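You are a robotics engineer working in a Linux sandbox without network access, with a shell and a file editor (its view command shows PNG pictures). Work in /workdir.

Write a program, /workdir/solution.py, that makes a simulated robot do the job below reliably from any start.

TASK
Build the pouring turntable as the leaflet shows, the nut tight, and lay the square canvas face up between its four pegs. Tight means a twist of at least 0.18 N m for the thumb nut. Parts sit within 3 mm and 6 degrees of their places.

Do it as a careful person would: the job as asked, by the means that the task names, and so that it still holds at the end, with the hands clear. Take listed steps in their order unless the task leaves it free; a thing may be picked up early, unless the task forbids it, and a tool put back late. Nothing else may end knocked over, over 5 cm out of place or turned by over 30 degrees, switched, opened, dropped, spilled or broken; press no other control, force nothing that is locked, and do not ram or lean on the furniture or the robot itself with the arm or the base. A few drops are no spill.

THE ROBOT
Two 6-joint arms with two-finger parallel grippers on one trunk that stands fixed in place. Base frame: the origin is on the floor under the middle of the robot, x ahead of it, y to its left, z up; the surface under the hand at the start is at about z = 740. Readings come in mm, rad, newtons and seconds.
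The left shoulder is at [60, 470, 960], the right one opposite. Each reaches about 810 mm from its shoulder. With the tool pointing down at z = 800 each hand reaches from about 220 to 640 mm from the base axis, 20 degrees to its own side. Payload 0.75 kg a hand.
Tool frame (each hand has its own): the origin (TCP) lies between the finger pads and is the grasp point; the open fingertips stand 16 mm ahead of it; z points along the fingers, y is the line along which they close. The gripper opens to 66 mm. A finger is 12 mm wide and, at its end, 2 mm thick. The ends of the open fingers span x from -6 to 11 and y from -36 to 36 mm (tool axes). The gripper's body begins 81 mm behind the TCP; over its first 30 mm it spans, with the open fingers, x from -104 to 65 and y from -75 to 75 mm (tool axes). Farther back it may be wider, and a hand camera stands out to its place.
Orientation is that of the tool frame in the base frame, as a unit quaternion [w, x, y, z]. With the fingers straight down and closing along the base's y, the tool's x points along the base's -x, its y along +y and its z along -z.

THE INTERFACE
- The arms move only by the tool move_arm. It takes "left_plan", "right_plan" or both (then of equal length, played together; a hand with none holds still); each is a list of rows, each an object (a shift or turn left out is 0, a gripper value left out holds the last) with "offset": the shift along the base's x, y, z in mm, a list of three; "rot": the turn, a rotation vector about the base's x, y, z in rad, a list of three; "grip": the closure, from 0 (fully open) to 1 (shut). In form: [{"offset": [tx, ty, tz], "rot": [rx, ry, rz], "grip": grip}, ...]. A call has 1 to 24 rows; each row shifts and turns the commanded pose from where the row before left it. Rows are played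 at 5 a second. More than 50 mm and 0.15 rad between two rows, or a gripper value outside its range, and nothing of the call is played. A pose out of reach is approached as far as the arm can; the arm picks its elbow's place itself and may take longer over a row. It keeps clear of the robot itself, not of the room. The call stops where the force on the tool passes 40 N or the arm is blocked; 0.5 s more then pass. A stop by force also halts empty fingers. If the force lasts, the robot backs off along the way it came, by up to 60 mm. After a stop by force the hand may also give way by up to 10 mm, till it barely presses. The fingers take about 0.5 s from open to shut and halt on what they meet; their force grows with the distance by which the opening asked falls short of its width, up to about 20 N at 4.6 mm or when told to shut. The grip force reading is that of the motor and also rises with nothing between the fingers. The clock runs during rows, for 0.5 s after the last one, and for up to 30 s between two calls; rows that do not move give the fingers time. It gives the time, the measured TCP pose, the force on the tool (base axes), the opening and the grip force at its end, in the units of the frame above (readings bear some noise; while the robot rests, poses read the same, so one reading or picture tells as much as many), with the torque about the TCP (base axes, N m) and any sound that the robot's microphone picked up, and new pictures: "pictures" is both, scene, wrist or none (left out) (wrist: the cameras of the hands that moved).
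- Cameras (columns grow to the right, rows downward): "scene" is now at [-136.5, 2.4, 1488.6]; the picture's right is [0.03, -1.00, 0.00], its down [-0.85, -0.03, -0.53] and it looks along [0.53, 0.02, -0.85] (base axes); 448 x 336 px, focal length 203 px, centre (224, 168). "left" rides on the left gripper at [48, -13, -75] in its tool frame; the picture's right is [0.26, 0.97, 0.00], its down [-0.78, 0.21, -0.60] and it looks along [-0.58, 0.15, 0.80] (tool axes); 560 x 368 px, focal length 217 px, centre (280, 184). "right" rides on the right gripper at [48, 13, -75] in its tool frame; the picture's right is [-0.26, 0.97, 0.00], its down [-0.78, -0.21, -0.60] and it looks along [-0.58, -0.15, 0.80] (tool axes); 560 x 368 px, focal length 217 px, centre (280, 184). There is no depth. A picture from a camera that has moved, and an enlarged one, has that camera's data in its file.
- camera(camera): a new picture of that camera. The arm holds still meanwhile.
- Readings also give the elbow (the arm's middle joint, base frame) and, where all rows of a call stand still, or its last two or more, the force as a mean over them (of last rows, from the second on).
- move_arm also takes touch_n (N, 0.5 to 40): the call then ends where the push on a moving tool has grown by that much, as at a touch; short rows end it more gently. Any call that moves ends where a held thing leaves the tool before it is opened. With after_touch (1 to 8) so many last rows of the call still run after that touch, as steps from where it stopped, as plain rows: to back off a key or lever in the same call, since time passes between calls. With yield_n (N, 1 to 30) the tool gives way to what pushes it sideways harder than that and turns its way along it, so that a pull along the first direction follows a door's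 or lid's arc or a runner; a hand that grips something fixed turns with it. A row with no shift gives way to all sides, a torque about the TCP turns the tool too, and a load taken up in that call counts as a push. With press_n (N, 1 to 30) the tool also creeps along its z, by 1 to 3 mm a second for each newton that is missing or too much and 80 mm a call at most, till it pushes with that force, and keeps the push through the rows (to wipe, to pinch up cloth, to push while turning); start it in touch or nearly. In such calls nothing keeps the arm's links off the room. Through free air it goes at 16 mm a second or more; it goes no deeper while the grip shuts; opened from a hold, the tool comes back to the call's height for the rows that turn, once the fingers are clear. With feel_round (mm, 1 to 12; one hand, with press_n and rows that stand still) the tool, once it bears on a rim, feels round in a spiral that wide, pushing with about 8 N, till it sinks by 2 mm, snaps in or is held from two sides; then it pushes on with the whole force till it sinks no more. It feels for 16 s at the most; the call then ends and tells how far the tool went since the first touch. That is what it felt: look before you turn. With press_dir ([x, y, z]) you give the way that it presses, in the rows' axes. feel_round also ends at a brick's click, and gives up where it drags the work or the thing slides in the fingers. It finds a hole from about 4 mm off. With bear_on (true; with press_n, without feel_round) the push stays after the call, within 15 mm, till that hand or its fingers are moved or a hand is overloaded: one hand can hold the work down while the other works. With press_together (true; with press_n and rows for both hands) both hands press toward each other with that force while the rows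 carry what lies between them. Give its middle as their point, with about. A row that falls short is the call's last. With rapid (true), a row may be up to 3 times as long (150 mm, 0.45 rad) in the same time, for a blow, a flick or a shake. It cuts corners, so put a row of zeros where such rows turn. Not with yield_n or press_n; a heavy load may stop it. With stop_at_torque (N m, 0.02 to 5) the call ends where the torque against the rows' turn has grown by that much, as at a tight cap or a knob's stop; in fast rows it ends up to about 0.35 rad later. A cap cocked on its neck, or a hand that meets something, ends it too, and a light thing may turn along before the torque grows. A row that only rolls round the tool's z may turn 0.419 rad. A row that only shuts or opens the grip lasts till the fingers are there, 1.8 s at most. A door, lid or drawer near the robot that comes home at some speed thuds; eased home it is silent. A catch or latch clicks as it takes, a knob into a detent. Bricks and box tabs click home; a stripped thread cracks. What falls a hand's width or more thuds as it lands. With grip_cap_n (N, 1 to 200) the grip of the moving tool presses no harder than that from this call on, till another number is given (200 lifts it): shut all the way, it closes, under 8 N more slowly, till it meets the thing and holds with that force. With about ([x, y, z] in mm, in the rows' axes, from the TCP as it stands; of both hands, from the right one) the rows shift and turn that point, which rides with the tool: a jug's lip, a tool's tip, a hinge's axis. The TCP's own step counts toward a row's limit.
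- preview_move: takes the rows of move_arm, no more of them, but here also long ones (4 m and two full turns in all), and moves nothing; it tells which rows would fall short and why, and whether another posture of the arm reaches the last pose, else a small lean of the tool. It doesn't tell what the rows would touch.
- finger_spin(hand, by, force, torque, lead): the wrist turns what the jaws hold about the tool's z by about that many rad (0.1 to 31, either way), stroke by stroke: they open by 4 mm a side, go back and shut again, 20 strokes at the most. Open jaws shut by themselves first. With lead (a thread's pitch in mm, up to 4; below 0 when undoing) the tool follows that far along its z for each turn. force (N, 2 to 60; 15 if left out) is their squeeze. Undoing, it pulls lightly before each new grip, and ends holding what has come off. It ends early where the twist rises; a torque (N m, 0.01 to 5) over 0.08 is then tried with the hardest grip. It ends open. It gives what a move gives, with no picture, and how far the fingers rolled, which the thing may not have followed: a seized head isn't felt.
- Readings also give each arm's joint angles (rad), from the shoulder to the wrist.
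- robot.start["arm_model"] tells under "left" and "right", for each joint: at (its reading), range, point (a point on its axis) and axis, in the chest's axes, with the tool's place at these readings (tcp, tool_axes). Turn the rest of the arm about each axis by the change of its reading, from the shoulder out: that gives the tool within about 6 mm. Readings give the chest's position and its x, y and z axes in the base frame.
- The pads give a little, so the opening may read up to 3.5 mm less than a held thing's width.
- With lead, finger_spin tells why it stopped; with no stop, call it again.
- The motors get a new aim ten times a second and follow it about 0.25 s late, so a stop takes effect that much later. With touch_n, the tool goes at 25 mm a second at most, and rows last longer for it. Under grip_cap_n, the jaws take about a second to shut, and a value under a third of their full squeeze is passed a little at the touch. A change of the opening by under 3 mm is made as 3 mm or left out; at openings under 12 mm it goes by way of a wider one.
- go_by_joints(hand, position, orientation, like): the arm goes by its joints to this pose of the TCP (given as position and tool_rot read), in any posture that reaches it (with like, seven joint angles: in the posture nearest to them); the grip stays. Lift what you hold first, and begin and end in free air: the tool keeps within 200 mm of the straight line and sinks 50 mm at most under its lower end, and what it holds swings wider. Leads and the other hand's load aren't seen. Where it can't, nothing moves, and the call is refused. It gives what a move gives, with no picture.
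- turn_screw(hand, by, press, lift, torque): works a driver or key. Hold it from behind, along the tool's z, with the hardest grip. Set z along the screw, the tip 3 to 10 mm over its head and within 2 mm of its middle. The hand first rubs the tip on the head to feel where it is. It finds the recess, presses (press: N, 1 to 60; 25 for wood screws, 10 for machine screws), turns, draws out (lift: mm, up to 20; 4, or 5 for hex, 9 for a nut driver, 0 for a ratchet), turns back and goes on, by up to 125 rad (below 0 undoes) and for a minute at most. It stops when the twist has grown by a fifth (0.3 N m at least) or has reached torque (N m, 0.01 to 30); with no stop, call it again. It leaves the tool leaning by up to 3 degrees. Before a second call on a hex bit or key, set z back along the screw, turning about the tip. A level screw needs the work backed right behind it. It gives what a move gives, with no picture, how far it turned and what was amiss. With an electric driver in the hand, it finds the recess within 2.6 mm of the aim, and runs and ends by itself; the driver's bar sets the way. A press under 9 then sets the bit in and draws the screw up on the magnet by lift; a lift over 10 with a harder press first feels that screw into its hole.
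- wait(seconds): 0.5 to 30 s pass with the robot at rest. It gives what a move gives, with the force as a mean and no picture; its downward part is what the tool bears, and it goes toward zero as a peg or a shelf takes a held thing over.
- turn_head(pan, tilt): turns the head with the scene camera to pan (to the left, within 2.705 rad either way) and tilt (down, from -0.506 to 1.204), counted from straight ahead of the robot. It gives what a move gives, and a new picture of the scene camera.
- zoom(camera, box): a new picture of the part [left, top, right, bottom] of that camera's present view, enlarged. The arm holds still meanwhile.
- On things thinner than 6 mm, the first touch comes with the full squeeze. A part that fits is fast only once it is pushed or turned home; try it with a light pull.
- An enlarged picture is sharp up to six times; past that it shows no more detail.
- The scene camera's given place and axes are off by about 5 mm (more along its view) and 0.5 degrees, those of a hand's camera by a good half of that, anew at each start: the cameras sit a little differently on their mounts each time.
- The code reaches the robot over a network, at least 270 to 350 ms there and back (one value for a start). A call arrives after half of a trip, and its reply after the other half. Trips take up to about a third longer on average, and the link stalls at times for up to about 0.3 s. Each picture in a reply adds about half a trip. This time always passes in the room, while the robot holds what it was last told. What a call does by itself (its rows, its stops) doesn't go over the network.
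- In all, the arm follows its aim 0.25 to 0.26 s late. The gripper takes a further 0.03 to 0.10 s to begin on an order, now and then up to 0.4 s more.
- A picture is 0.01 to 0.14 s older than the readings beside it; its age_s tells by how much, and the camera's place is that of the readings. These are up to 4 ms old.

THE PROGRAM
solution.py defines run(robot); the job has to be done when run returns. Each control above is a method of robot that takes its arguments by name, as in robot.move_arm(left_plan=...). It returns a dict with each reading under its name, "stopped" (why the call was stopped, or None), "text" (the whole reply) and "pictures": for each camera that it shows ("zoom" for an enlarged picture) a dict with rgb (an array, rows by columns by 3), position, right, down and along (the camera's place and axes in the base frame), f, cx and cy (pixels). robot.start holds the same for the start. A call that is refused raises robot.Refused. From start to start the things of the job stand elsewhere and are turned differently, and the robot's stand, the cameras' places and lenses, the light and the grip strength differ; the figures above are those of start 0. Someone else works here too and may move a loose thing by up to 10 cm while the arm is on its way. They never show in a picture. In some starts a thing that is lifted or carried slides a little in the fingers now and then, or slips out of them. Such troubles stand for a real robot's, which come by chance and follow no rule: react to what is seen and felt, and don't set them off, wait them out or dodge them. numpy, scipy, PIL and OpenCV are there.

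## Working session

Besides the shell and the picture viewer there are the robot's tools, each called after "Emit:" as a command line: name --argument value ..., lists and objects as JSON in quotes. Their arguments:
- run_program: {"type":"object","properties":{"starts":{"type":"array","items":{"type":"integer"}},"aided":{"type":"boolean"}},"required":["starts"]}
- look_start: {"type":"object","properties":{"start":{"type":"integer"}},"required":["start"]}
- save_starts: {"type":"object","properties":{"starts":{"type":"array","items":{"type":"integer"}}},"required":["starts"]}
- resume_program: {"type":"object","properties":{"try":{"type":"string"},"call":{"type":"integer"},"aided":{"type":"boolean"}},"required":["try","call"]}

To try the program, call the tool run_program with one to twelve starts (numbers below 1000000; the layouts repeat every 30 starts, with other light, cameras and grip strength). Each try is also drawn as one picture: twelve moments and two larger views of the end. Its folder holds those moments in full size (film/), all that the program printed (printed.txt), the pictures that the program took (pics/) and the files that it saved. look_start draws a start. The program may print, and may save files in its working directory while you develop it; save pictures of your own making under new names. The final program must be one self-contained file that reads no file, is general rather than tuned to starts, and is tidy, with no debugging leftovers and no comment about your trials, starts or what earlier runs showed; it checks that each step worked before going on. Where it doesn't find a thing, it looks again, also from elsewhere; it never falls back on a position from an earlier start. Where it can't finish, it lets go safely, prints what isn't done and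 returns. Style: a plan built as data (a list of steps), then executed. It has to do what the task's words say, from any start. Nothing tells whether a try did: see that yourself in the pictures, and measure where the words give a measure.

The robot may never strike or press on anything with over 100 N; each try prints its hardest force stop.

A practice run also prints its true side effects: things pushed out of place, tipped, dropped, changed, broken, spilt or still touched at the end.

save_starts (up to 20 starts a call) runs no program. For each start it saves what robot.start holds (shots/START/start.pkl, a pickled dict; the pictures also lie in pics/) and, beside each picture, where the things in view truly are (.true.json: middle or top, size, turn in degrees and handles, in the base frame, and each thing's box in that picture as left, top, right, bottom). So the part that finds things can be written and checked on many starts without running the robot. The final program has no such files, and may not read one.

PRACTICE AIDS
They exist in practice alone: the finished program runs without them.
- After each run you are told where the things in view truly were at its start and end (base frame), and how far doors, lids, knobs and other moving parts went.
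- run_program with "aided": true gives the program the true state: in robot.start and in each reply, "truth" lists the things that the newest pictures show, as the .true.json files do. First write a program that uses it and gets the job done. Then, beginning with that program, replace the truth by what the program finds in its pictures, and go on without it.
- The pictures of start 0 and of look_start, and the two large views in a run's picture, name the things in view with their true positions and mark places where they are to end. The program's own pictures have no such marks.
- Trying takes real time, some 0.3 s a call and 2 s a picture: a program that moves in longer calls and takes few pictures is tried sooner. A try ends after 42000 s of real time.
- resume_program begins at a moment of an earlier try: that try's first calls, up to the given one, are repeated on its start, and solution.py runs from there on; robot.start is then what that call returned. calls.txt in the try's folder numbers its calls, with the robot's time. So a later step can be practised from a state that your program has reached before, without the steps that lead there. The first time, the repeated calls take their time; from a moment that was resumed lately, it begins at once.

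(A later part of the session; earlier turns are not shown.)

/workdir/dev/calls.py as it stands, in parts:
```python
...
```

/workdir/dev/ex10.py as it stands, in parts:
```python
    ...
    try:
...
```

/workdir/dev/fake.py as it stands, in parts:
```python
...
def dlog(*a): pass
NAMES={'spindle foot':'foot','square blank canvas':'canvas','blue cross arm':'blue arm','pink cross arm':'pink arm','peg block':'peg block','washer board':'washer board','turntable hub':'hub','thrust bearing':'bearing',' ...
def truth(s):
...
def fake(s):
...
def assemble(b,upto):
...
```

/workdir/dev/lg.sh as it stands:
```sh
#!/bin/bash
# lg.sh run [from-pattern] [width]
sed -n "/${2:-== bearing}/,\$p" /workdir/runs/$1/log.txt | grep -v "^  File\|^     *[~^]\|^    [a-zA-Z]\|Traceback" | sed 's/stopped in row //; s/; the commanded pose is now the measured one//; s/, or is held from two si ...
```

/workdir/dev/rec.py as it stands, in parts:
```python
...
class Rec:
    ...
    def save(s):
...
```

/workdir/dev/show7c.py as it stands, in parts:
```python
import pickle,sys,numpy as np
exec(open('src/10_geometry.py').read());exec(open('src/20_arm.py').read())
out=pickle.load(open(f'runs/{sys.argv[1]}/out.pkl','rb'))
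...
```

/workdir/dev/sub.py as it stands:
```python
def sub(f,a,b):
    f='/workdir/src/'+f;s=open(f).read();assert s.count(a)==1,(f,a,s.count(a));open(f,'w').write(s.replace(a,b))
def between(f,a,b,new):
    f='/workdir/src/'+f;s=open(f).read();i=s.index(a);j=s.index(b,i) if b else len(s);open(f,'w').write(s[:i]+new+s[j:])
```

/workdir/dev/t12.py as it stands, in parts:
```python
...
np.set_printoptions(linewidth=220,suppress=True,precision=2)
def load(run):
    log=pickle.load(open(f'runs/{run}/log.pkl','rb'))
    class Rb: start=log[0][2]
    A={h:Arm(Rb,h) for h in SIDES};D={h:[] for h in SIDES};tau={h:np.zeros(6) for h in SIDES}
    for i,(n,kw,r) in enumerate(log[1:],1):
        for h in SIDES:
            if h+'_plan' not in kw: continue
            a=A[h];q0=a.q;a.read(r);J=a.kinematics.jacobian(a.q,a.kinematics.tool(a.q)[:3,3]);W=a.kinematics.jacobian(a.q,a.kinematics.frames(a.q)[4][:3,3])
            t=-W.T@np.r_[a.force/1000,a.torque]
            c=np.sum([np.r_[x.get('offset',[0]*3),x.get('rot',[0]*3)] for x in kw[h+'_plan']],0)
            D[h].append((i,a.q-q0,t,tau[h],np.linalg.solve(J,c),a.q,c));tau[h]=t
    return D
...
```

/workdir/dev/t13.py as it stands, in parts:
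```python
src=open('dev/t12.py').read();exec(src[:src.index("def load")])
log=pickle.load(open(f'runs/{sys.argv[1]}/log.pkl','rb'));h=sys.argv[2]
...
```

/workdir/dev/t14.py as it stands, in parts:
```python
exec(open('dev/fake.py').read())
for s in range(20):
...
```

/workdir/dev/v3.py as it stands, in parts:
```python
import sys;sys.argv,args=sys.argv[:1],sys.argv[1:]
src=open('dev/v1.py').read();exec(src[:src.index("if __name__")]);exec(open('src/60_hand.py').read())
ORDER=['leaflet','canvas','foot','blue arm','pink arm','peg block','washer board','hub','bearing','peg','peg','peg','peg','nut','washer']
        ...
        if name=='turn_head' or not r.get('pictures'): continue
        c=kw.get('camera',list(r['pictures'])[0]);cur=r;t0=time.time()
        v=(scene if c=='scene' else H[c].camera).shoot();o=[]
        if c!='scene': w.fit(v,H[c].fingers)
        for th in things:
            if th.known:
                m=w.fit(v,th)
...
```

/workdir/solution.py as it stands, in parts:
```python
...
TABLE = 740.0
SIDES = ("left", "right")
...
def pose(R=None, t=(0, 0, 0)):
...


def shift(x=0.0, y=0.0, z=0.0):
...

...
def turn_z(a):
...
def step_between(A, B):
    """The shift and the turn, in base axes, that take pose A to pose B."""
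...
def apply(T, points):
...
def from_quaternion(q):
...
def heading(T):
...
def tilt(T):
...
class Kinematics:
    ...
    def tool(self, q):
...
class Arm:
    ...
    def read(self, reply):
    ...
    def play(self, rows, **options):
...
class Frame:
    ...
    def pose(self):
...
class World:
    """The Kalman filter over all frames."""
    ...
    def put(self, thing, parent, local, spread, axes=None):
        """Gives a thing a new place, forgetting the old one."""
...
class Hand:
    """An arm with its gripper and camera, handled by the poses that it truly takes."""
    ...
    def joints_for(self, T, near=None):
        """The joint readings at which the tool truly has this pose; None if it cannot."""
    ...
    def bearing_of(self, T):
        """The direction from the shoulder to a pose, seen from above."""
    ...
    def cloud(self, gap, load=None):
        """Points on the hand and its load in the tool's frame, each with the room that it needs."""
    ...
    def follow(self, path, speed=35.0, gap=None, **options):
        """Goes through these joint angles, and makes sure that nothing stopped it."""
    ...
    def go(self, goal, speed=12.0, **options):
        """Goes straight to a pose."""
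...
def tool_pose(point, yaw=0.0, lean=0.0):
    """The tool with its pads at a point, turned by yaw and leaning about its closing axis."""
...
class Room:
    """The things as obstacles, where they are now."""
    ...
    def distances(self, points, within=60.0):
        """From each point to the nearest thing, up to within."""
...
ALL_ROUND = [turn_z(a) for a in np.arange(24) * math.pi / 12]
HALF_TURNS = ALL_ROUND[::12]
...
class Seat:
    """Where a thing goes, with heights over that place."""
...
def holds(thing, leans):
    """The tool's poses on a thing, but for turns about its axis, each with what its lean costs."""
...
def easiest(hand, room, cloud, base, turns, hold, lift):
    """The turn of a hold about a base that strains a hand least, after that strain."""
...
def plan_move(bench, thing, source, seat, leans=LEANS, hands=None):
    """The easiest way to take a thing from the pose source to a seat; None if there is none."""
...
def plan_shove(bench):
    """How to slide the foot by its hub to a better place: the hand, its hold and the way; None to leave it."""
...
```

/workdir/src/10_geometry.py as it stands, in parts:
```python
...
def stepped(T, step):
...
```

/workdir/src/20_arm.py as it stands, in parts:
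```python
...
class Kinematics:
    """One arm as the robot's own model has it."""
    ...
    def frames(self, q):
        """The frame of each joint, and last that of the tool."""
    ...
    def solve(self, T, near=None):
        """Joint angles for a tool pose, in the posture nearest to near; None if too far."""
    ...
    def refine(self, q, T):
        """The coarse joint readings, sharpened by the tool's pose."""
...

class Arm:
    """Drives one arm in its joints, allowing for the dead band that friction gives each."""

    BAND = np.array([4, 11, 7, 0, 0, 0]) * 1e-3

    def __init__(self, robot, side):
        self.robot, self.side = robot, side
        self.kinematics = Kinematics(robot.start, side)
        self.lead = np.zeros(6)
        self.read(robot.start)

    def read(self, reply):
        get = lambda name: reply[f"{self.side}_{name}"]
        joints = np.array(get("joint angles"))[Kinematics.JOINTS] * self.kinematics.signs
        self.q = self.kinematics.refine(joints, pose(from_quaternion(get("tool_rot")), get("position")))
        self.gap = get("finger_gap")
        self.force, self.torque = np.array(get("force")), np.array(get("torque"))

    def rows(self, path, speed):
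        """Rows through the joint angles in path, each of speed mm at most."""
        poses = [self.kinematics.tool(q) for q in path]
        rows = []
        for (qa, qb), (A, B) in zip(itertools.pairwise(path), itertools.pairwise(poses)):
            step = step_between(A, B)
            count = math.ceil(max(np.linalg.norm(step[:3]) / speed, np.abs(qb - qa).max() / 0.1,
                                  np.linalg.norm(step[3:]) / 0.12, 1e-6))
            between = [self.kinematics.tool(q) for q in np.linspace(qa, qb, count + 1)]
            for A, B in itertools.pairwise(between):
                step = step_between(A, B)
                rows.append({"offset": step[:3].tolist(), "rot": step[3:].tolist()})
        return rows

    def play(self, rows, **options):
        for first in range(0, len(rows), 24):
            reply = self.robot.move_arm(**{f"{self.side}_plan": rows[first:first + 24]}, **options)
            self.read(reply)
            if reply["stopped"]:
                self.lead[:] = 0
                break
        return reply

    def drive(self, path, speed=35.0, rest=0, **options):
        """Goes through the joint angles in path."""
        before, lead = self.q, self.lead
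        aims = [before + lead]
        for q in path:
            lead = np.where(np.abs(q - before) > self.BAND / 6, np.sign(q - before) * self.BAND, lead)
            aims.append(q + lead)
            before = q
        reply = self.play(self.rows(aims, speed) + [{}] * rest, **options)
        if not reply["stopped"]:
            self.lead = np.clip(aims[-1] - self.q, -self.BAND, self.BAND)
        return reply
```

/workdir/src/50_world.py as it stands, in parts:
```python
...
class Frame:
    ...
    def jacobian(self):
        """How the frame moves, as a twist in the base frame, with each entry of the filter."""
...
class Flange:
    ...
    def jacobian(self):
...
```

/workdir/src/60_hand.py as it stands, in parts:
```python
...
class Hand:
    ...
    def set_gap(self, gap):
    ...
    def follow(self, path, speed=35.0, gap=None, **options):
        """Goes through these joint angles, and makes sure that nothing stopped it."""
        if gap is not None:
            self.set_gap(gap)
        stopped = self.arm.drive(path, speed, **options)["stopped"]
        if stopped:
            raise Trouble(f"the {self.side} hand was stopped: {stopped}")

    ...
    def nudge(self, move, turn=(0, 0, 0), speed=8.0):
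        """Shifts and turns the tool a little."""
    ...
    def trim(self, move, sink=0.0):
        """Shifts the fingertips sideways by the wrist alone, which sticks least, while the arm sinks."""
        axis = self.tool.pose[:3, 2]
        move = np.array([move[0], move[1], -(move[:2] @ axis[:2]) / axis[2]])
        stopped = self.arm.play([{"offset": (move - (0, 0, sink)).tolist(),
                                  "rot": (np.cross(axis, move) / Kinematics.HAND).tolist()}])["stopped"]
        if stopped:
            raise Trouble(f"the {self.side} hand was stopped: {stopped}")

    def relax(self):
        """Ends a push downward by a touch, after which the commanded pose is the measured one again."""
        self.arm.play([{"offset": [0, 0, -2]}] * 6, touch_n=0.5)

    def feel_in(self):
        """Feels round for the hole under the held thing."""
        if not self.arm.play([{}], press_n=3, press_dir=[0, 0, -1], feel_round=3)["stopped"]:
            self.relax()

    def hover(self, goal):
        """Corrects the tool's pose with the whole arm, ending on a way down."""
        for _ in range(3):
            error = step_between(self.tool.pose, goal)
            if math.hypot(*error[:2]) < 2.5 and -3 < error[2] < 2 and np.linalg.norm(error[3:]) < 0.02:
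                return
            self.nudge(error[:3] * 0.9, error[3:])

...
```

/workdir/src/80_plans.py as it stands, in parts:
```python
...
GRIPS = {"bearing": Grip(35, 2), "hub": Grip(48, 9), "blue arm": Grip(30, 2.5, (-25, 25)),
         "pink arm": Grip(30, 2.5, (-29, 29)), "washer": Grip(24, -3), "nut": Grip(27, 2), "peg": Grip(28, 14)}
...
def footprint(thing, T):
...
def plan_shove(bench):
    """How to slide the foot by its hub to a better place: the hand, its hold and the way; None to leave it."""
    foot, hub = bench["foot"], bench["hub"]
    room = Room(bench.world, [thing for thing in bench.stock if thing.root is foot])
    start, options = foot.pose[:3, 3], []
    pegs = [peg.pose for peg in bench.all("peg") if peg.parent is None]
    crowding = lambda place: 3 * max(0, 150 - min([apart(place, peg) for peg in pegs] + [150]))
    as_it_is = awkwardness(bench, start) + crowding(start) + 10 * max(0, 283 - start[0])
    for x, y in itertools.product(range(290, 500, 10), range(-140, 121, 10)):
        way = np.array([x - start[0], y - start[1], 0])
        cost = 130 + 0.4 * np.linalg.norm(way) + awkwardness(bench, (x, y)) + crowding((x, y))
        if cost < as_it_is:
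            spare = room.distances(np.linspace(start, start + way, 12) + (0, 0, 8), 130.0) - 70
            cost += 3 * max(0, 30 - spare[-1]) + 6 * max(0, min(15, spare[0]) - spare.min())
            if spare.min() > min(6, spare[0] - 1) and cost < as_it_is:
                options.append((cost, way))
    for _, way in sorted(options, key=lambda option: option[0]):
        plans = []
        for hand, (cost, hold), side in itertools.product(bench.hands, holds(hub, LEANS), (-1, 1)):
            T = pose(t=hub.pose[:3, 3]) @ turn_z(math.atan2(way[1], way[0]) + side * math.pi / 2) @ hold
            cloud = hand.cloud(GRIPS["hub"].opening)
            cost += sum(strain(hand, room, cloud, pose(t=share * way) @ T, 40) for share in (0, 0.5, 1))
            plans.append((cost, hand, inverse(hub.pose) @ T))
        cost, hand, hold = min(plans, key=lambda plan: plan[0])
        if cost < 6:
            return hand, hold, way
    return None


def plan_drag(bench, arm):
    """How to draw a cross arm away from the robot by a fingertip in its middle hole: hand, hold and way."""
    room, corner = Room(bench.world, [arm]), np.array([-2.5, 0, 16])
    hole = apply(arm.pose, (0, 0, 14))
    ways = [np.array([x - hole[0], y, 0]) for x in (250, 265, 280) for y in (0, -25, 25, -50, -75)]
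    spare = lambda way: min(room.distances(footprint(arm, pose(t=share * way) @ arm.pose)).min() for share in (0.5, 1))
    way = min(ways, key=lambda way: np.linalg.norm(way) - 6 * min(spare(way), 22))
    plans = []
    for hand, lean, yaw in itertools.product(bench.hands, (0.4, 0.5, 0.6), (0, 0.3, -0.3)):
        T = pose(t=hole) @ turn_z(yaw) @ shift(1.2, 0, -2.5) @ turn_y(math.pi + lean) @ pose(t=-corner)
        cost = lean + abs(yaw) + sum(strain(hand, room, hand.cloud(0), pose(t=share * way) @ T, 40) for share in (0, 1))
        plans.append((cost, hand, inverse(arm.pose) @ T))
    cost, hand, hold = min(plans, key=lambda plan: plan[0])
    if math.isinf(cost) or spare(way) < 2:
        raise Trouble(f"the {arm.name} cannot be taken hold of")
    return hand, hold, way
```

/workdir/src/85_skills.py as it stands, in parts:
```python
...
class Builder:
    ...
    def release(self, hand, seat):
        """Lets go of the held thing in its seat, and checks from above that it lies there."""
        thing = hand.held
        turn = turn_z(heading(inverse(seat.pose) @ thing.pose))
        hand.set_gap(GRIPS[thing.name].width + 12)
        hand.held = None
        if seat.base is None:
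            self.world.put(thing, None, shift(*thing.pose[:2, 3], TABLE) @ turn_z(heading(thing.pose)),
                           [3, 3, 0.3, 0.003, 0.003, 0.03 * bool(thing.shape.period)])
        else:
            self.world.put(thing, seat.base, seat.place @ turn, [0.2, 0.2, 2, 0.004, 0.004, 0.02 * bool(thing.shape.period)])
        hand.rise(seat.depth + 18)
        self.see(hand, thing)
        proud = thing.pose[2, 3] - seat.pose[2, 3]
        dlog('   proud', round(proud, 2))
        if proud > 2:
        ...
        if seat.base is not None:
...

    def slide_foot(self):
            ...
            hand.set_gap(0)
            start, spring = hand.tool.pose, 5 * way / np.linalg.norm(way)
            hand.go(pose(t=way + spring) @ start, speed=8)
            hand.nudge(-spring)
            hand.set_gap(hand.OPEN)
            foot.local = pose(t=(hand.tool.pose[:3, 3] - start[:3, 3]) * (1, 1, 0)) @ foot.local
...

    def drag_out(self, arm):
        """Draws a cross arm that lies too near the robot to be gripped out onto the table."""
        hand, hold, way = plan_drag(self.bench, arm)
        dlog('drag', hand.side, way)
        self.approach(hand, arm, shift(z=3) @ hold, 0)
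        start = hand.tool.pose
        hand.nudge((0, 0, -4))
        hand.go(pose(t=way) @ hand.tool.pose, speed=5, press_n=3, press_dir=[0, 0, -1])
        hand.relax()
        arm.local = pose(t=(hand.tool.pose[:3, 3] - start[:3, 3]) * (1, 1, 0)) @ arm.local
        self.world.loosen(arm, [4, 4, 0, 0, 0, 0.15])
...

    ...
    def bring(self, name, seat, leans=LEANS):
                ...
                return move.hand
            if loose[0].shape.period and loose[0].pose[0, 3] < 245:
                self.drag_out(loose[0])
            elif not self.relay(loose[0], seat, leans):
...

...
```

View /tmp/m.png

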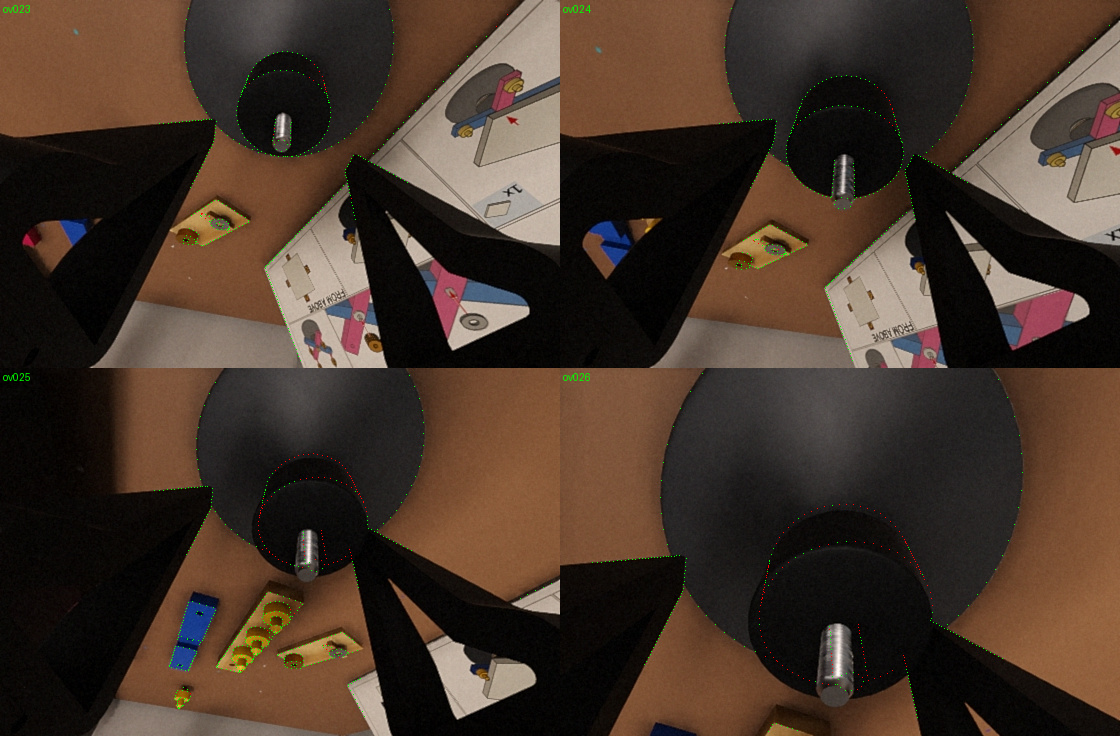

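```bash
cd /workdir; cat > dev/ex13.py <<'EOF'
def run(robot):
    robot=Rec(robot)
    w=World();H={s:Hand(w,robot,s) for s in SIDES}
    for h in H.values(): h.follow([h.joints_for(tool_pose((330,450*h.sign,970)))])
    h=H['right'];T=tool_pose((400,-50,850),h.bearing_of(shift(400,-50)),-0.15)
    h.follow([h.joints_for(shift(z=30)@T)])
    for pre,dz,n in ((-1,2,.5),(-1,-2,.5),(1,2,.5),(1,-2,.5),(-1,2,1.5),(-1,1,.5),(-1,-2,4)):
        h.go(shift(z=-25*pre)@T);h.go(T);A=h.tool.pose;F0=h.arm.force
        r=h.arm.play([{'offset':[0,0,dz]}]*6,touch_n=n);B=h.tool.pose;F1=h.arm.force
        h.arm.play([{'offset':[0,0,10]}]*3);C=h.tool.pose
        h.arm.lead=np.array([0,-11,-7,0,0,0])*1e-3
        print(pre,dz,n,'F',F0.round(),F1.round(),'moved',step_between(A,B)[:3].round(1),'then',step_between(B,C)[:3].round(1),(r['stopped'] or '')[:150])
    h.go(T);A=h.tool.pose;rr=robot.log[-1][2]
    for dz in (0,0,10,-10):
      try:
        r=robot.go_by_joints(hand='right',position=list(np.array(rr['right_position'])+[0,0,dz]),orientation=rr['right_tool_rot'],like=rr['right_joint angles']);h.arm.read(r)
        print('gbj',dz,step_between(A,h.tool.pose)*[1,1,1,1e3,1e3,1e3],h.arm.force,r['clock'],r['stopped'])
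      except robot.Refused as e: print(e)
    robot.save()
EOF
cat src/*.py dev/rec.py dev/ex13.py > solution.py
cat >> dev/fake.py <<'EOF'
def fill(b):
    w=b.world;z=np.zeros(6)
    if not b['pink arm'].known: w.put(b['pink arm'],None,shift(200,b['blue arm'].pose[1,3]-30,TABLE)@turn_z(1.55),z)
def shove(b):
    p=plan_shove(b)
    if p: b['foot'].local=pose(t=p[2])@b['foot'].local
EOF
cat > dev/t17.py <<'EOF'
exec(open('dev/fake.py').read())
z=np.zeros(6)
for s in range(20):
    B,b=fake(s);fill(b);assemble(b,2);shove(b);w=b.world
    yaw=b.right.bearing_of(b['hub'].pose)-heading(b['hub'].pose)+math.pi/4
    seat=Seat(b['hub'],shift(z=28)@turn_z(yaw),23,14,0.5,ALL_ROUND[::6]);t=b['blue arm'];m=plan_move(b,t,t.pose,seat)
    msg=f"{s} blue {t.pose[:2,3].round()} {m and round(m.cost,1)}"
    w.put(t,b['hub'],seat.place@(m.turn if m else np.eye(4)),z)
    seat=Seat(b['blue arm'],turn_z(math.pi/2),16,3.5,0.5,HALF_TURNS);t=b['pink arm'];m=plan_move(b,t,t.pose,seat)
    msg+=f" pink {t.pose[:2,3].round()} {m and round(m.cost,1)}"
    if not m:
        h=b.right;cl=h.cloud(45)
        msg+=' take '+str([round(easiest(h,Room(w),cl,t.pose,HALF_TURNS,hold,40)[0],1) for c,hold in holds(t,(0,.15,.3,.45))])+' put '+str([round(easiest(h,Room(w,[t]),cl,seat.pose,HALF_TURNS,hold,46)[0],1) for c,hold in holds(t,(0,.15))])
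    print(msg)
EOF
python3 dev/t17.py
```

```text
0 blue [ 273. -108.] 0.2 pink [ 200. -138.] None take [inf, inf, inf, inf, inf, inf, inf, inf] put [np.float64(0.2), np.float64(0.2), np.float64(0.5), np.float64(0.1)]
1 blue [ 320. -379.] 0.1 pink [ 247. -329.] None take [inf, inf, inf, inf, inf, inf, inf, inf] put [np.float64(0.0), np.float64(0.1), np.float64(0.1), np.float64(0.1)]
2 blue [ 369. -142.] 0.2 pink [ 296. -191.] 0.2
3 blue [ 312. -251.] 0.1 pink [ 253. -190.] None take [inf, inf, inf, inf, inf, inf, inf, inf] put [np.float64(0.0), np.float64(0.1), np.float64(0.4), np.float64(0.1)]
4 blue [ 280. -203.] 0.3 pink [ 200. -233.] None take [inf, inf, inf, inf, inf, inf, inf, inf] put [np.float64(0.2), np.float64(0.3), np.float64(0.6), np.float64(0.1)]
5 blue [ 262. -210.] 1.3 pink [ 200. -240.] None take [inf, inf, inf, inf, inf, inf, inf, inf] put [np.float64(0.5), np.float64(0.5), np.float64(1.0), np.float64(0.2)]
6 blue [ 269. -238.] 0.4 pink [ 200. -268.] None take [inf, inf, inf, inf, inf, inf, inf, inf] put [np.float64(0.3), np.float64(0.3), np.float64(0.7), np.float64(0.1)]
7 blue [ 330. -223.] 0.2 pink [ 357. -432.] 0.2
8 blue [ 271. -212.] 0.4 pink [ 200. -242.] None take [inf, inf, inf, inf, inf, inf, inf, inf] put [np.float64(0.3), np.float64(0.4), np.float64(0.7), np.float64(0.1)]
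9 blue [ 313. -167.] 0.2 pink [ 259. -175.] None take [inf, inf, inf, inf, inf, inf, inf, inf] put [np.float64(0.2), np.float64(0.2), np.float64(0.5), np.float64(0.1)]
10 blue [ 393. -247.] 0.5 pink [ 297. -256.] 0.1
11 blue [ 378. -225.] 0.3 pink [ 316. -228.] 0.2
12 blue [ 369. -205.] 0.2 pink [ 306. -162.] 0.2
13 blue [ 287. -177.] 0.7 pink [ 204. -212.] None take [inf, inf, inf, inf, inf, inf, inf, inf] put [np.float64(0.6), np.float64(0.7), np.float64(1.2), np.float64(0.3)]
14 blue [ 280. -178.] 0.2 pink [ 200. -208.] None take [inf, inf, inf, inf, inf, inf, inf, inf] put [np.float64(0.1), np.float64(0.2), np.float64(0.5), np.float64(0.1)]
15 blue [ 370. -182.] 0.2 pink [ 296. -232.] 0.2
16 blue [ 301. -158.] 0.2 pink [ 234. -163.] None take [inf, inf, inf, inf, inf, inf, inf, inf] put [np.float64(0.1), np.float64(0.2), np.float64(0.5), np.float64(0.1)]
17 blue [ 282. -248.] 0.1 pink [ 222. -259.] None take [inf, inf, inf, inf, inf, inf, inf, inf] put [np.float64(0.0), np.float64(0.1), np.float64(0.1), np.float64(0.1)]
18 blue [ 281. -245.] 0.4 pink [ 205. -166.] None take [inf, inf, inf, inf, inf, inf, inf, inf] put [np.float64(0.4), np.float64(0.4), np.float64(0.8), np.float64(0.1)]
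19 blue [ 328. -197.] 0.2 pink [ 272. -233.] 0.1
```

Emit:
run_program --starts '[1]' --aided true

```text
start 1: the program ran to its end; ended at 59 s after 36 calls; force stops 0; side effects: none; picture: runs/025_start1/film.png
truly, at the start (base frame, mm): spindle foot middle [344.0, -26.0, 771.0], turned -52.0 degrees; thrust bearing middle [523.0, -56.0, 745.0], turned -89.0 degrees; turntable hub middle [344.0, 352.0, 765.0], turned -14.0 degrees; blue cross arm middle [320.0, -379.0, 747.0], turned -89.0 degrees; pink cross arm middle [247.0, -329.0, 747.0], turned -87.0 degrees; steel washer middle [555.0, -243.0, 757.0], turned -82.0 degrees; canvas peg middle [385.0, -186.0, 763.0], turned -86.0 degrees; canvas peg middle [388.0, -240.0, 763.0], turned -86.0 degrees; canvas peg middle [392.0, -295.0, 763.0], turned -86.0 degrees; canvas peg middle [396.0, -350.0, 763.0], turned -86.0 degrees; square blank canvas middle [337.0, 189.0, 788.0], turned -84.0 degrees; thumb nut middle [563.0, -297.0, 753.0], turned -82.0 degrees; peg block middle [390.0, -268.0, 748.0], turned -86.0 degrees; canvas stand block middle [337.0, 189.0, 760.0], turned -84.0 degrees; washer board middle [559.0, -273.0, 748.0], turned -82.0 degrees; leaflet middle [664.0, 65.0, 873.0], turned -91.0 degrees
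truly, at the end (base frame, mm): spindle foot middle [344.0, -26.0, 771.0], turned -52.0 degrees; thrust bearing middle [523.0, -56.0, 745.0], turned -89.0 degrees; turntable hub middle [344.0, 352.0, 765.0], turned -14.0 degrees; blue cross arm middle [320.0, -379.0, 747.0], turned -89.0 degrees; pink cross arm middle [247.0, -329.0, 747.0], turned -87.0 degrees; canvas peg middle [385.0, -186.0, 763.0], turned -86.0 degrees; canvas peg middle [388.0, -240.0, 763.0], turned -86.0 degrees; canvas peg middle [392.0, -295.0, 763.0], turned -86.0 degrees; canvas peg middle [396.0, -350.0, 763.0], turned -86.0 degrees; square blank canvas middle [337.0, 189.0, 788.0], turned -84.0 degrees; peg block middle [390.0, -268.0, 748.0], turned -86.0 degrees; canvas stand block middle [337.0, 189.0, 760.0], turned -84.0 degrees; leaflet middle [664.0, 65.0, 873.0], turned -91.0 degrees; washer board middle [559.0, -273.0, 748.0], turned -82.0 degrees
-1 2 0.5 F [2. 1. 3.] [-4. -6. -1.] moved [-1.4 -1.7 -1.5] then [-1.7 -2.  18.1] stopped in row 2 (right hand): the force on the tool changed by as much as was asked; the commanded pose now lies on the row's line, as far along as t
-1 -2 0.5 F [1. 0. 3.] [-3. -6. -2.] moved [-1.9 -1.9 -7. ] then [-1.9 -1.2 20.7] stopped in row 4 (right hand): the force on the tool changed by as much as was asked; the commanded pose now lies on the row's line, as far along as t
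1 2 0.5 F [-0.  2. -5.] [3. 5. 1.] moved [0.9 2.  3.1] then [-2.5 -3.5 16.3] stopped in row 2 (right hand): the force on the tool changed by as much as was asked; the commanded pose now lies on the row's line, as far along as t
1 -2 0.5 F [ 1.  0. -4.] [ 0.  1. -0.] moved [-0.1  1.5  0.8] then [-2.1 -3.3 16.9] stopped in row 3 (right hand): the force on the tool changed by as much as was asked; the commanded pose now lies on the row's line, as far along as t
-1 2 1.5 F [1. 1. 2.] [0. 1. 0.] moved [-1.3 -0.3 -0.3] then [-1.3 -3.  17. ] stopped in row 3 (right hand): the force on the tool changed by as much as was asked; the commanded pose now lies on the row's line, as far along as t
-1 1 0.5 F [0. 1. 3.] [-2. -3. -0.] moved [-1.3 -1.7 -0.5] then [-2.  -2.  18.6] stopped in row 3 (right hand): the force on the tool changed by as much as was asked; the commanded pose now lies on the row's line, as far along as t
-1 -2 4 F [1. 0. 2.] [0. 0. 2.] moved [ -0.5  -0.5 -12.3] then [-3.  -4.3  9.8] 
gbj 0 [ -0.5   -1.4   -5.39 -10.85   4.46  -0.22] [1.5 0.2 2.8] 55.1 None
gbj 0 [ -1.21  -2.09  -6.3  -11.4    7.63   0.6 ] [0.5 1.5 2.4] 56.2 None
gbj 10 [ -3.72  -5.2   -6.5  -28.39  21.11   0.67] [-4.3 -3.8 -1.3] 57.2 None
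gbj -10 [ -1.29  -1.69 -15.19 -10.39   6.92  -0.39] [ 1.  -0.5  2.3] 58.4 None
```

```bash
cd /workdir; python3 - <<'EOF'
import pickle
log=pickle.load(open('runs/025_start1/log.pkl','rb'))
print(next(r['stopped'] for n,k,r in log[1:] if r.get('stopped')))
EOF
cat > dev/t18.py <<'EOF'
src=open('dev/t12.py').read();exec(src[:src.index("def load")])
X=[];Y=[]
for run in sys.argv[1:]:
    log=pickle.load(open(f'runs/{run}/log.pkl','rb'))
    class Rb: start=log[0][2]
    A={h:Arm(Rb,h) for h in SIDES};tau={h:None for h in SIDES};x=[];y=[]
    for i,(n,kw,r) in enumerate(log[1:],1):
        for h in SIDES:
            if h+'_plan' not in kw: continue
            a=A[h];q0=a.q;K=a.kinematics;a.read(r);W=K.jacobian(a.q,K.frames(a.q)[4][:3,3]);t=-W.T@np.r_[a.force/1000,a.torque]
            T=K.tool(q0)
            for row in kw[h+'_plan']: T=stepped(T,np.r_[row.get('offset',[0]*3),row.get('rot',[0]*3)])
            qc=K.solve(T,q0)
            if qc is not None and tau[h] is not None and not r['stopped'] and len(kw)==1 and np.abs(a.q-q0).max()<.25: x.append(qc-a.q);y.append(t-tau[h])
            tau[h]=t
    x=np.array(x)*1e3;y=np.array(y);X+=list(x);Y+=list(y)
X=np.array(X);Y=np.array(Y);print(len(X))
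for j in range(6):
    x,y=X[:,j],Y[:,j];m=np.abs(y)>2*y.std()
    print(j,'x on y %.1f  y on x %.1f  big %.1f (n%d) corr %.2f sdx %.1f sdy %.2f'%(x@y/(y@y),x@x/(x@y),x[m]@y[m]/(y[m]@y[m]),m.sum(),np.corrcoef(x,y)[0,1],x.std(),y.std()))
print(np.linalg.lstsq(Y,X,rcond=None)[0].T.round(1))
EOF
python3 dev/t18.py 022_start1 022_start13 023_start1 023_start13 024_start1 024_start13
```

```text
stopped in row 2 (right hand): the force on the tool changed by as much as was asked; the commanded pose now lies on the row's line, as far along as the tool got
694
0 x on y 3.0  y on x 18.5  big 5.5 (n25) corr 0.40 sdx 3.1 sdy 0.41
1 x on y 6.1  y on x 7.7  big 6.0 (n45) corr 0.89 sdx 10.4 sdy 1.52
2 x on y 4.1  y on x 11.7  big 5.0 (n50) corr 0.59 sdx 5.8 sdy 0.84
3 x on y 5.7  y on x 13721.5  big 19.1 (n43) corr 0.02 sdx 14.9 sdy 0.05
4 x on y 6.6  y on x 252.2  big 11.1 (n25) corr 0.16 sdx 5.4 sdy 0.13
5 x on y 14.0  y on x 4403.6  big 12.7 (n47) corr 0.05 sdx 15.2 sdy 0.06
[[ 2.9  0.1 -0.5 -4.  -1.6  1.7]
 [-0.1  6.   0.5  4.2 -1.9 -3.4]
 [-0.5 -0.4  4.4  1.4 -0.1 -2.7]
 [ 1.   0.3 -0.1  3.3 -2.8  3.2]
 [ 0.3 -0.9  2.4  0.3 12.9  1.2]
 [-0.6 -0.4  0.2 -8.9  3.4 18.9]]
```

```bash
cd /workdir; cat > /tmp/e.py <<'EOF'
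exec(open('/workdir/dev/sub.py').read())
between('20_arm.py','class Arm:','    def rows','''class Arm:
    """Drives one arm in its joints, allowing for how far each soft joint trails its command."""

    GIVE = np.array([6.3, 6.3, 6.3, 15, 15, 15]) * 1e-3                             # rad per N m
    BAND = np.array([[-3, -16, -7, 0, 0, 0], [3, 7, 4.5, 0, 0, 0]]) * 1e-3          # the lead that overcomes friction

    def __init__(self, robot, side):
        self.robot, self.side = robot, side
        self.kinematics = Kinematics(robot.start, side)
        self.read(robot.start)

    def read(self, reply):
        get = lambda name: reply[f"{self.side}_{name}"]
        joints = np.array(get("joint angles"))[Kinematics.JOINTS] * self.kinematics.signs
        self.q = self.kinematics.refine(joints, pose(from_quaternion(get("tool_rot")), get("position")))
        self.gap = get("finger_gap")
        self.force, self.torque = np.array(get("force")), np.array(get("torque"))
        wrist = self.kinematics.frames(self.q)[4][:3, 3]
        self.lead = -self.GIVE * (self.kinematics.jacobian(self.q, wrist).T @ np.r_[self.force / 1000, self.torque])

''')
between('20_arm.py','    def play(',None,'''    def play(self, rows, **options):
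        """Plays rows; gives the reason if they were stopped."""
        for first in range(0, len(rows), 24):
            reply = self.robot.move_arm(**{f"{self.side}_plan": rows[first:first + 24]}, **options)
            self.read(reply)
            if reply["stopped"]:
                return reply["stopped"]
        return None

    def drive(self, path, speed=35.0, **options):
        """Goes through the joint angles in path."""
        before, lead = self.q, np.clip(self.lead, *self.BAND)
        aims = [before + self.lead]
        for q in path:
            lead = np.where(np.abs(q - before) > 0.0015, np.where(q < before, *self.BAND), lead)
            aims.append(q + lead)
            before = q
        return self.play(self.rows(aims, speed), **options)

    def relax(self):
        """Takes the commanded pose back till the arm pushes on nothing."""
        for _ in range(3):
            self.play(self.rows([self.q + self.lead, self.q], 15.0))
            if np.abs(self.lead[:3]).max() < 0.006:
                break

''')
sub('60_hand.py','self.arm.drive(path, speed, **options)["stopped"]','self.arm.drive(path, speed, **options)')
sub('60_hand.py','''/ Kinematics.HAND).tolist()}])["stopped"]''','''/ Kinematics.HAND).tolist()}])''')
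between('60_hand.py','    def relax(','    def hover','''    def feel_in(self):
        """Feels round for the hole under the held thing."""
        self.arm.play([{}], press_n=3, press_dir=[0, 0, -1], feel_round=3)
        self.arm.relax()

''')
sub('85_skills.py','''            start, spring = hand.tool.pose, 5 * way / np.linalg.norm(way)
            hand.go(pose(t=way + spring) @ start, speed=8)
            hand.nudge(-spring)
''','''            start = hand.tool.pose
            hand.go(pose(t=way * (1 + 20 / np.linalg.norm(way))) @ start, speed=8)
            hand.arm.relax()
''')
sub('85_skills.py','        hand.relax()\n','        hand.arm.relax()\n')
sub('85_skills.py','''        hand.set_gap(GRIPS[thing.name].width + 12)
''','''        hand.arm.relax()
        hand.set_gap(GRIPS[thing.name].opening)
''')
between('80_plans.py','def plan_drag','    plans = []\n    for hand, lean, yaw','''def plan_drag(bench, arm, seat):
    """How to draw a cross arm away from the robot by a fingertip in its middle hole: hand, hold and way."""
    room, corner = Room(bench.world, [arm]), np.array([-2.5, 0, 16])
    hole = apply(arm.pose, (0, 0, 14))
    ways = [np.array([x - hole[0], y, 0]) for x in (262, 272, 282, 295) for y in (0, -25, 25, -50, -75, -100)]
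    spare = lambda way: min(room.distances(footprint(arm, pose(t=share * way) @ arm.pose)).min() for share in (0.5, 1))
    ways.sort(key=lambda way: np.linalg.norm(way) - 6 * min(spare(way), 22))
    way = next((way for way in ways if plan_move(bench, arm, pose(t=way - (6, 0, 0)) @ arm.pose, seat)), ways[0])
''')
sub('85_skills.py','def drag_out(self, arm):','def drag_out(self, arm, seat):')
sub('85_skills.py','plan_drag(self.bench, arm)','plan_drag(self.bench, arm, seat)')
sub('85_skills.py','''loose[0].pose[0, 3] < 245:
                self.drag_out(loose[0])''','''loose[0].pose[0, 3] < 280:
                self.drag_out(loose[0], seat)''')
s=open('/workdir/dev/t17.py').read()
i=s.index("        h=b.right");s=s[:i]+'''        t0=time.time()
        try: h,hold,way=plan_drag(b,t,seat);msg+=f' drag {h.side} {way} lean {math.pi-tilt(hold):.1f} %.1fs'%(time.time()-t0)
        except Trouble as e: msg+=str(e)
    print(msg)
'''
open('/workdir/dev/t17.py','w').write(s)
EOF
python3 /tmp/e.py; python3 dev/t17.py;  cat src/*.py dev/rec.py dev/ex10.py > solution.py
```

```text
0 blue [ 273. -108.] 0.2 pink [ 200. -138.] None drag right [72.  0.  0.] lean 0.4 0.2s
1 blue [ 320. -379.] 0.1 pink [ 247. -329.] None drag right [25.  0.  0.] lean 0.4 0.1s
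2 blue [ 369. -142.] 0.2 pink [ 296. -191.] 0.2
3 blue [ 312. -251.] 0.1 pink [ 253. -190.] None drag right [19.  0.  0.] lean 0.4 0.1s
4 blue [ 280. -203.] 0.3 pink [ 200. -233.] None drag right [72. 25.  0.] lean 0.4 0.2s
5 blue [ 262. -210.] 1.3 pink [ 200. -240.] None drag right [72.  0.  0.] lean 0.4 0.3s
6 blue [ 269. -238.] 0.4 pink [ 200. -268.] None drag right [72.  0.  0.] lean 0.4 0.2s
7 blue [ 330. -223.] 0.2 pink [ 357. -432.] 0.2
8 blue [ 271. -212.] 0.4 pink [ 200. -242.] None drag right [72.  0.  0.] lean 0.4 0.2s
9 blue [ 313. -167.] 0.2 pink [ 259. -175.] None drag right [13.  0.  0.] lean 0.4 0.1s
10 blue [ 393. -247.] 0.5 pink [ 297. -256.] 0.1
11 blue [ 378. -225.] 0.3 pink [ 316. -228.] 0.2
12 blue [ 369. -205.] 0.2 pink [ 306. -162.] 0.2
13 blue [ 287. -177.] 0.7 pink [ 204. -212.] None drag right [68.  0.  0.] lean 0.4 0.2s
14 blue [ 280. -178.] 0.2 pink [ 200. -208.] None drag right [72.  0.  0.] lean 0.4 0.2s
15 blue [ 370. -182.] 0.2 pink [ 296. -232.] 0.2
16 blue [ 301. -158.] 0.2 pink [ 234. -163.] None drag right [38.  0.  0.] lean 0.4 0.2s
17 blue [ 282. -248.] 0.1 pink [ 222. -259.] None drag right [40.  0.  0.] lean 0.4 0.1s
18 blue [ 281. -245.] 0.4 pink [ 205. -166.] None drag right [57.  0.  0.] lean 0.4 0.1s
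19 blue [ 328. -197.] 0.2 pink [ 272. -233.] 0.1
```

Emit:
run_program --starts '[1,13]' --aided true

```text
start 1: the program ran to its end; ended at 123 s after 65 calls; force stops 0; side effects: none; picture: runs/026_start1/film.png
truly, at the start (base frame, mm): spindle foot middle [344.0, -26.0, 771.0], turned -52.0 degrees; thrust bearing middle [523.0, -56.0, 745.0], turned -89.0 degrees; turntable hub middle [344.0, 352.0, 765.0], turned -14.0 degrees; blue cross arm middle [320.0, -379.0, 747.0], turned -89.0 degrees; pink cross arm middle [247.0, -329.0, 747.0], turned -87.0 degrees; steel washer middle [555.0, -243.0, 757.0], turned -82.0 degrees; canvas peg middle [385.0, -186.0, 763.0], turned -86.0 degrees; canvas peg middle [388.0, -240.0, 763.0], turned -86.0 degrees; canvas peg middle [392.0, -295.0, 763.0], turned -86.0 degrees; canvas peg middle [396.0, -350.0, 763.0], turned -86.0 degrees; square blank canvas middle [337.0, 189.0, 788.0], turned -84.0 degrees; thumb nut middle [563.0, -297.0, 753.0], turned -82.0 degrees; peg block middle [390.0, -268.0, 748.0], turned -86.0 degrees; canvas stand block middle [337.0, 189.0, 760.0], turned -84.0 degrees; washer board middle [559.0, -273.0, 748.0], turned -82.0 degrees; leaflet middle [664.0, 65.0, 873.0], turned -91.0 degrees
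truly, at the end (base frame, mm): spindle foot middle [344.0, -26.0, 771.0], turned -52.0 degrees; thrust bearing middle [344.0, -25.0, 776.0], turned -73.0 degrees; turntable hub middle [314.0, 410.0, 765.0], turned -8.0 degrees; blue cross arm middle [320.0, -379.0, 747.0], turned -89.0 degrees; pink cross arm middle [247.0, -329.0, 747.0], turned -87.0 degrees; canvas peg middle [385.0, -186.0, 763.0], turned -86.0 degrees; canvas peg middle [388.0, -240.0, 763.0], turned -86.0 degrees; canvas peg middle [392.0, -295.0, 763.0], turned -86.0 degrees; canvas peg middle [396.0, -350.0, 763.0], turned -86.0 degrees; square blank canvas middle [337.0, 189.0, 788.0], turned -84.0 degrees; thumb nut middle [563.0, -297.0, 753.0], turned -82.0 degrees; canvas stand block middle [337.0, 189.0, 760.0], turned -84.0 degrees; peg block middle [390.0, -268.0, 748.0], turned -86.0 degrees; washer board middle [559.0, -273.0, 748.0], turned -82.0 degrees; leaflet middle [664.0, 65.0, 873.0], turned -91.0 degrees
Trouble('the hub is not where it should be')
cpu 10

start 13: the program ran to its end; ended at 344 s after 211 calls; force stops 0; side effects: none; picture: runs/026_start13/film.png
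truly, at the start (base frame, mm): spindle foot middle [465.0, 104.0, 771.0], turned 169.0 degrees; turntable hub middle [285.0, 132.0, 765.0], turned 19.0 degrees; blue cross arm middle [287.0, -177.0, 747.0], turned -88.0 degrees; pink cross arm middle [204.0, -212.0, 747.0], turned -92.0 degrees; steel washer middle [469.0, -90.0, 757.0], turned -113.0 degrees; canvas peg middle [355.0, -42.0, 763.0], turned -88.0 degrees; canvas peg middle [356.0, -97.0, 763.0], turned -88.0 degrees; canvas peg middle [358.0, -152.0, 763.0], turned -88.0 degrees; canvas peg middle [320.0, -403.0, 759.0], turned -130.0 degrees; square blank canvas middle [422.0, 315.0, 788.0], turned -88.0 degrees; thumb nut middle [435.0, -151.0, 753.0], turned 164.0 degrees; peg block middle [357.0, -124.0, 748.0], turned -88.0 degrees; washer board middle [457.0, -118.0, 748.0], turned -113.0 degrees; canvas stand block middle [422.0, 315.0, 760.0], turned -88.0 degrees; leaflet middle [668.0, 5.0, 873.0], turned -88.0 degrees
truly, at the end (base frame, mm): spindle foot middle [306.0, 83.0, 771.0], turned 171.0 degrees; turntable hub middle [306.0, 83.0, 806.0], turned 37.0 degrees; blue cross arm middle [306.0, 83.0, 816.0], turned 21.0 degrees; pink cross arm middle [306.0, 83.0, 816.0], turned 111.0 degrees; steel washer middle [469.0, -90.0, 757.0], turned -113.0 degrees; canvas peg middle [355.0, -42.0, 763.0], turned -88.0 degrees; canvas peg middle [356.0, -97.0, 763.0], turned -88.0 degrees; canvas peg middle [358.0, -152.0, 763.0], turned -88.0 degrees; canvas peg middle [320.0, -403.0, 759.0], turned -130.0 degrees; square blank canvas middle [422.0, 315.0, 788.0], turned -88.0 degrees; thumb nut middle [435.0, -151.0, 753.0], turned 164.0 degrees; peg block middle [357.0, -124.0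, 748.0], turned -88.0 degrees; washer board middle [457.0, -118.0, 748.0], turned -113.0 degrees; canvas stand block middle [422.0, 315.0, 760.0], turned -88.0 degrees; leaflet middle [668.0, 5.0, 873.0], turned -88.0 degrees
Trouble('the washer cannot be brought to its place')
cpu 18
```

```bash
cd /workdir; dev/lg.sh 026_start13 "== slide" 200; python3 dev/calls.py 026_start13 104 113
```

```text
== slide
shove left [-172.13  -31.91    0.  ]
#98 pic23 left: *foot 0.73/0.3(-2.8,-2.1,0.3), *hub 0.59/1.1(-2.6,-1.1,0.8)
#103 pic24 left: *foot 0.70/0.7(-2.8,-2.2,0.3), *hub 0.58/1.3(-2.6,-1.2,0.7)
#116 pic25 left: *foot 0.72/0.1(-3.6,-2.1,0.3), *hub 0.56/1.2(-3.4,-2.1,0.7)
== blue
move blue arm right 0.95 lean 0.3
#120 pic26 right: foot 0.49/1.1(-3.8,-2.8,0.3), *blue arm 0.78/1.2(-3.5,-3.2,-0.1)
#124 pic27 right: peg block! 0.30/2.4, washer board! 0.18/0.3, peg! 0.25/0.9, peg! 0.25/0.8, nut! 0.30/0.3, *blue arm 0.68/4.9(-2.8,-2.6,0.0)
#136 pic28 right: *foot 0.66/0.3(-3.4,-2.3,0.3), *hub! 0.27/0.7(-3.2,-2.3,0.6), *blue arm 0.66/1.7(-5.6,-2.7,-0.4)
#139 pic29 right: *foot 0.60/0.6(-3.3,-2.4,0.3), *hub! 0.26/1.1(-3.1,-2.4,0.6), *blue arm 0.74/0.7(-3.5,-2.4,-0.1)
   lower 2 | 21.3 e1.0 F3 | 16.7 e1.5 F1 | 14.5 e1.7 F2 | 10.1 e0.8 F3 | 5.0 e0.8 F2 | 1.0 e0.3 F3
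#153 pic30 right: *foot 0.69/0.4(-3.4,-2.4,0.3), *hub 0.54/1.2(-3.2,-2.3,-0.4), *blue arm 0.79/0.2(-3.9,-1.9,0.0)
   miss [0.74 0.66 0.9 ]
#159 pic31 right: *foot 0.69/0.5(-3.5,-2.2,0.3), *blue arm 0.80/2.4(-2.6,-2.9,0.7)
   proud 0.59
== pink
drag right [70.43  0.    0.  ]
#163 pic32 right: *pink arm 0.86/1.5(-2.1,-2.6,-0.0)
#168 pic33 right: *pink arm 0.85/0.6(-2.0,-2.6,-0.0)
#175 pic34 right: *pink arm 0.81/0.7(-1.7,-1.9,-0.0)
move pink arm right 0.92 lean 0.3
#178 pic35 right: foot 0.54/1.0(-3.3,-2.1,0.3), *pink arm 0.81/0.7(-2.1,-1.9,-0.1)
#181 pic36 right: *pink arm 0.78/0.7(-2.1,-1.9,-0.1)
#188 pic37 right: *foot 0.64/0.8(-3.2,-2.2,0.3), *blue arm 0.84/0.7(-2.3,-2.8,0.2), *pink arm 0.81/1.6(-2.9,-2.1,-0.7)
#190 pic38 right: *foot! 0.00/0.0(-3.2,-2.2,0.3), *blue arm 0.81/0.5(-2.3,-2.8,0.2), *pink arm 0.78/0.7(-2.8,-2.3,-0.5)
   lower 1 | 19.5 e0.3 F2 | 19.5 e0.9 F2 | 18.6 e0.7 F2 | 16.2 e0.2 F2 | 14.9 e0.1 F4 | 12.5 e0.4 F3 | 9.9 e0.4 F4 | 6.6 e0.3 F6
#205 STOPPED 1 (right hand): it sank and bears again
   felt [ 2.2   0.56 -0.04]
   lower 1
#207 pic39 right: *foot! 0.00/0.0(-3.2,-2.4,0.3), *blue arm 0.84/5.3(-3.2,-1.2,0.2), *pink arm 0.82/0.7(-2.8,-1.2,-0.8)
   miss [0.05 0.4  0.02]
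#211 pic40 right: *foot 0.69/0.8(-3.2,-2.4,0.3), *pink arm 0.80/0.5(-3.2,-2.2,-0.8)
   proud -0.91
== washer
<run_path>.Trouble: the washer cannot be brought to its place

104 l 1 cmd [-0.2  0.2 -4. ] [ 1.  1. -0.] got [ 0.4 -0.2 -2.4] [-1. -2.  0.] dq [ 0.  5.  0.  0. -3. -1.] F [-8.  6.  2.] gap 63.0 
105 l 1 cmd [ 0.5  0.6 -4.1] [ 3. -2.  0.] got [ 1.3  0.3 -3. ] [0. 0. 0.] dq [-1.  7. -2.  2. -7. -4.] F [-7.  4.  2.] gap 63.0 
106 l 1 cmd [-0.6  0.3 -1.9] [ 2.  3. -0.] got [ 0.6 -0.6 -1.6] [-3. -3.  0.] dq [ 0.  3.  0.  0. -7.  0.] F [-5.  3.  2.] gap 63.0 
107 l 1 cmd [-1.1  0.8 -0.7] [ 4.  6. -1.] got [-0.7  0.9 -2.2] [ 4.  7. -2.] dq [ 0.  6. -1.  0.  5.  0.] F [ 2. -2.  1.] gap 63.0 
108 l 2 cmd [0 0 0] [0. 0. 0.] got [-2.2 -0.7 -0.1] [ 4.  4. -5.] dq [3. 0. 0. 0. 5. 0.] F [-4.  2.  2.] gap 44.3 
109 l 24 cmd [-148.6  -30.2   10.1] [-14. -12. -10.] got [-117.8  -10.     5.6] [  5. -28.  42.] dq [ 201. -245.  441.  -52. -228.  255.] F [16. -6. -6.] gap 44.3 
110 l 7 cmd [-44.8  -7.9  -0.2] [-1.  0. -0.] got [-42.2 -10.3   0.6] [-5. -3.  0.] dq [ 91. -47.  86. -14. -49.  98.] F [16. -4. -5.] gap 44.3 
111 l 2 cmd [11.8  7.2 -5.9] [10.  5. 27.] got [0. 0. 0.] [-0.  0.  2.] dq [ 0.  0.  0.  0. -2.  2.] F [ 6.  2. -2.] gap 44.3 
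112 l 1 cmd [ 7.5  4.1 -1.4] [ 1. -2. 15.] got [0.1 0.  0. ] [-1. -1.  3.] dq [0. 0. 0. 0. 0. 5.] F [ 6. -1.  1.] gap 44.3 
113 l 1 cmd [5.5 0.4 2.5] [-5. -5.  7.] got [0.  0.  0.1] [-2.  4.  4.] dq [-2.  0.  0.  1.  2.  0.] F [ 1.  2. -3.] gap 44.3 
{'left': [1.0, 0.5, 1.74, 0.04, 0.76, -0.39], 'right': [0.07, -0.25, 2.08, 0.03, 1.31, 0.05]}
```

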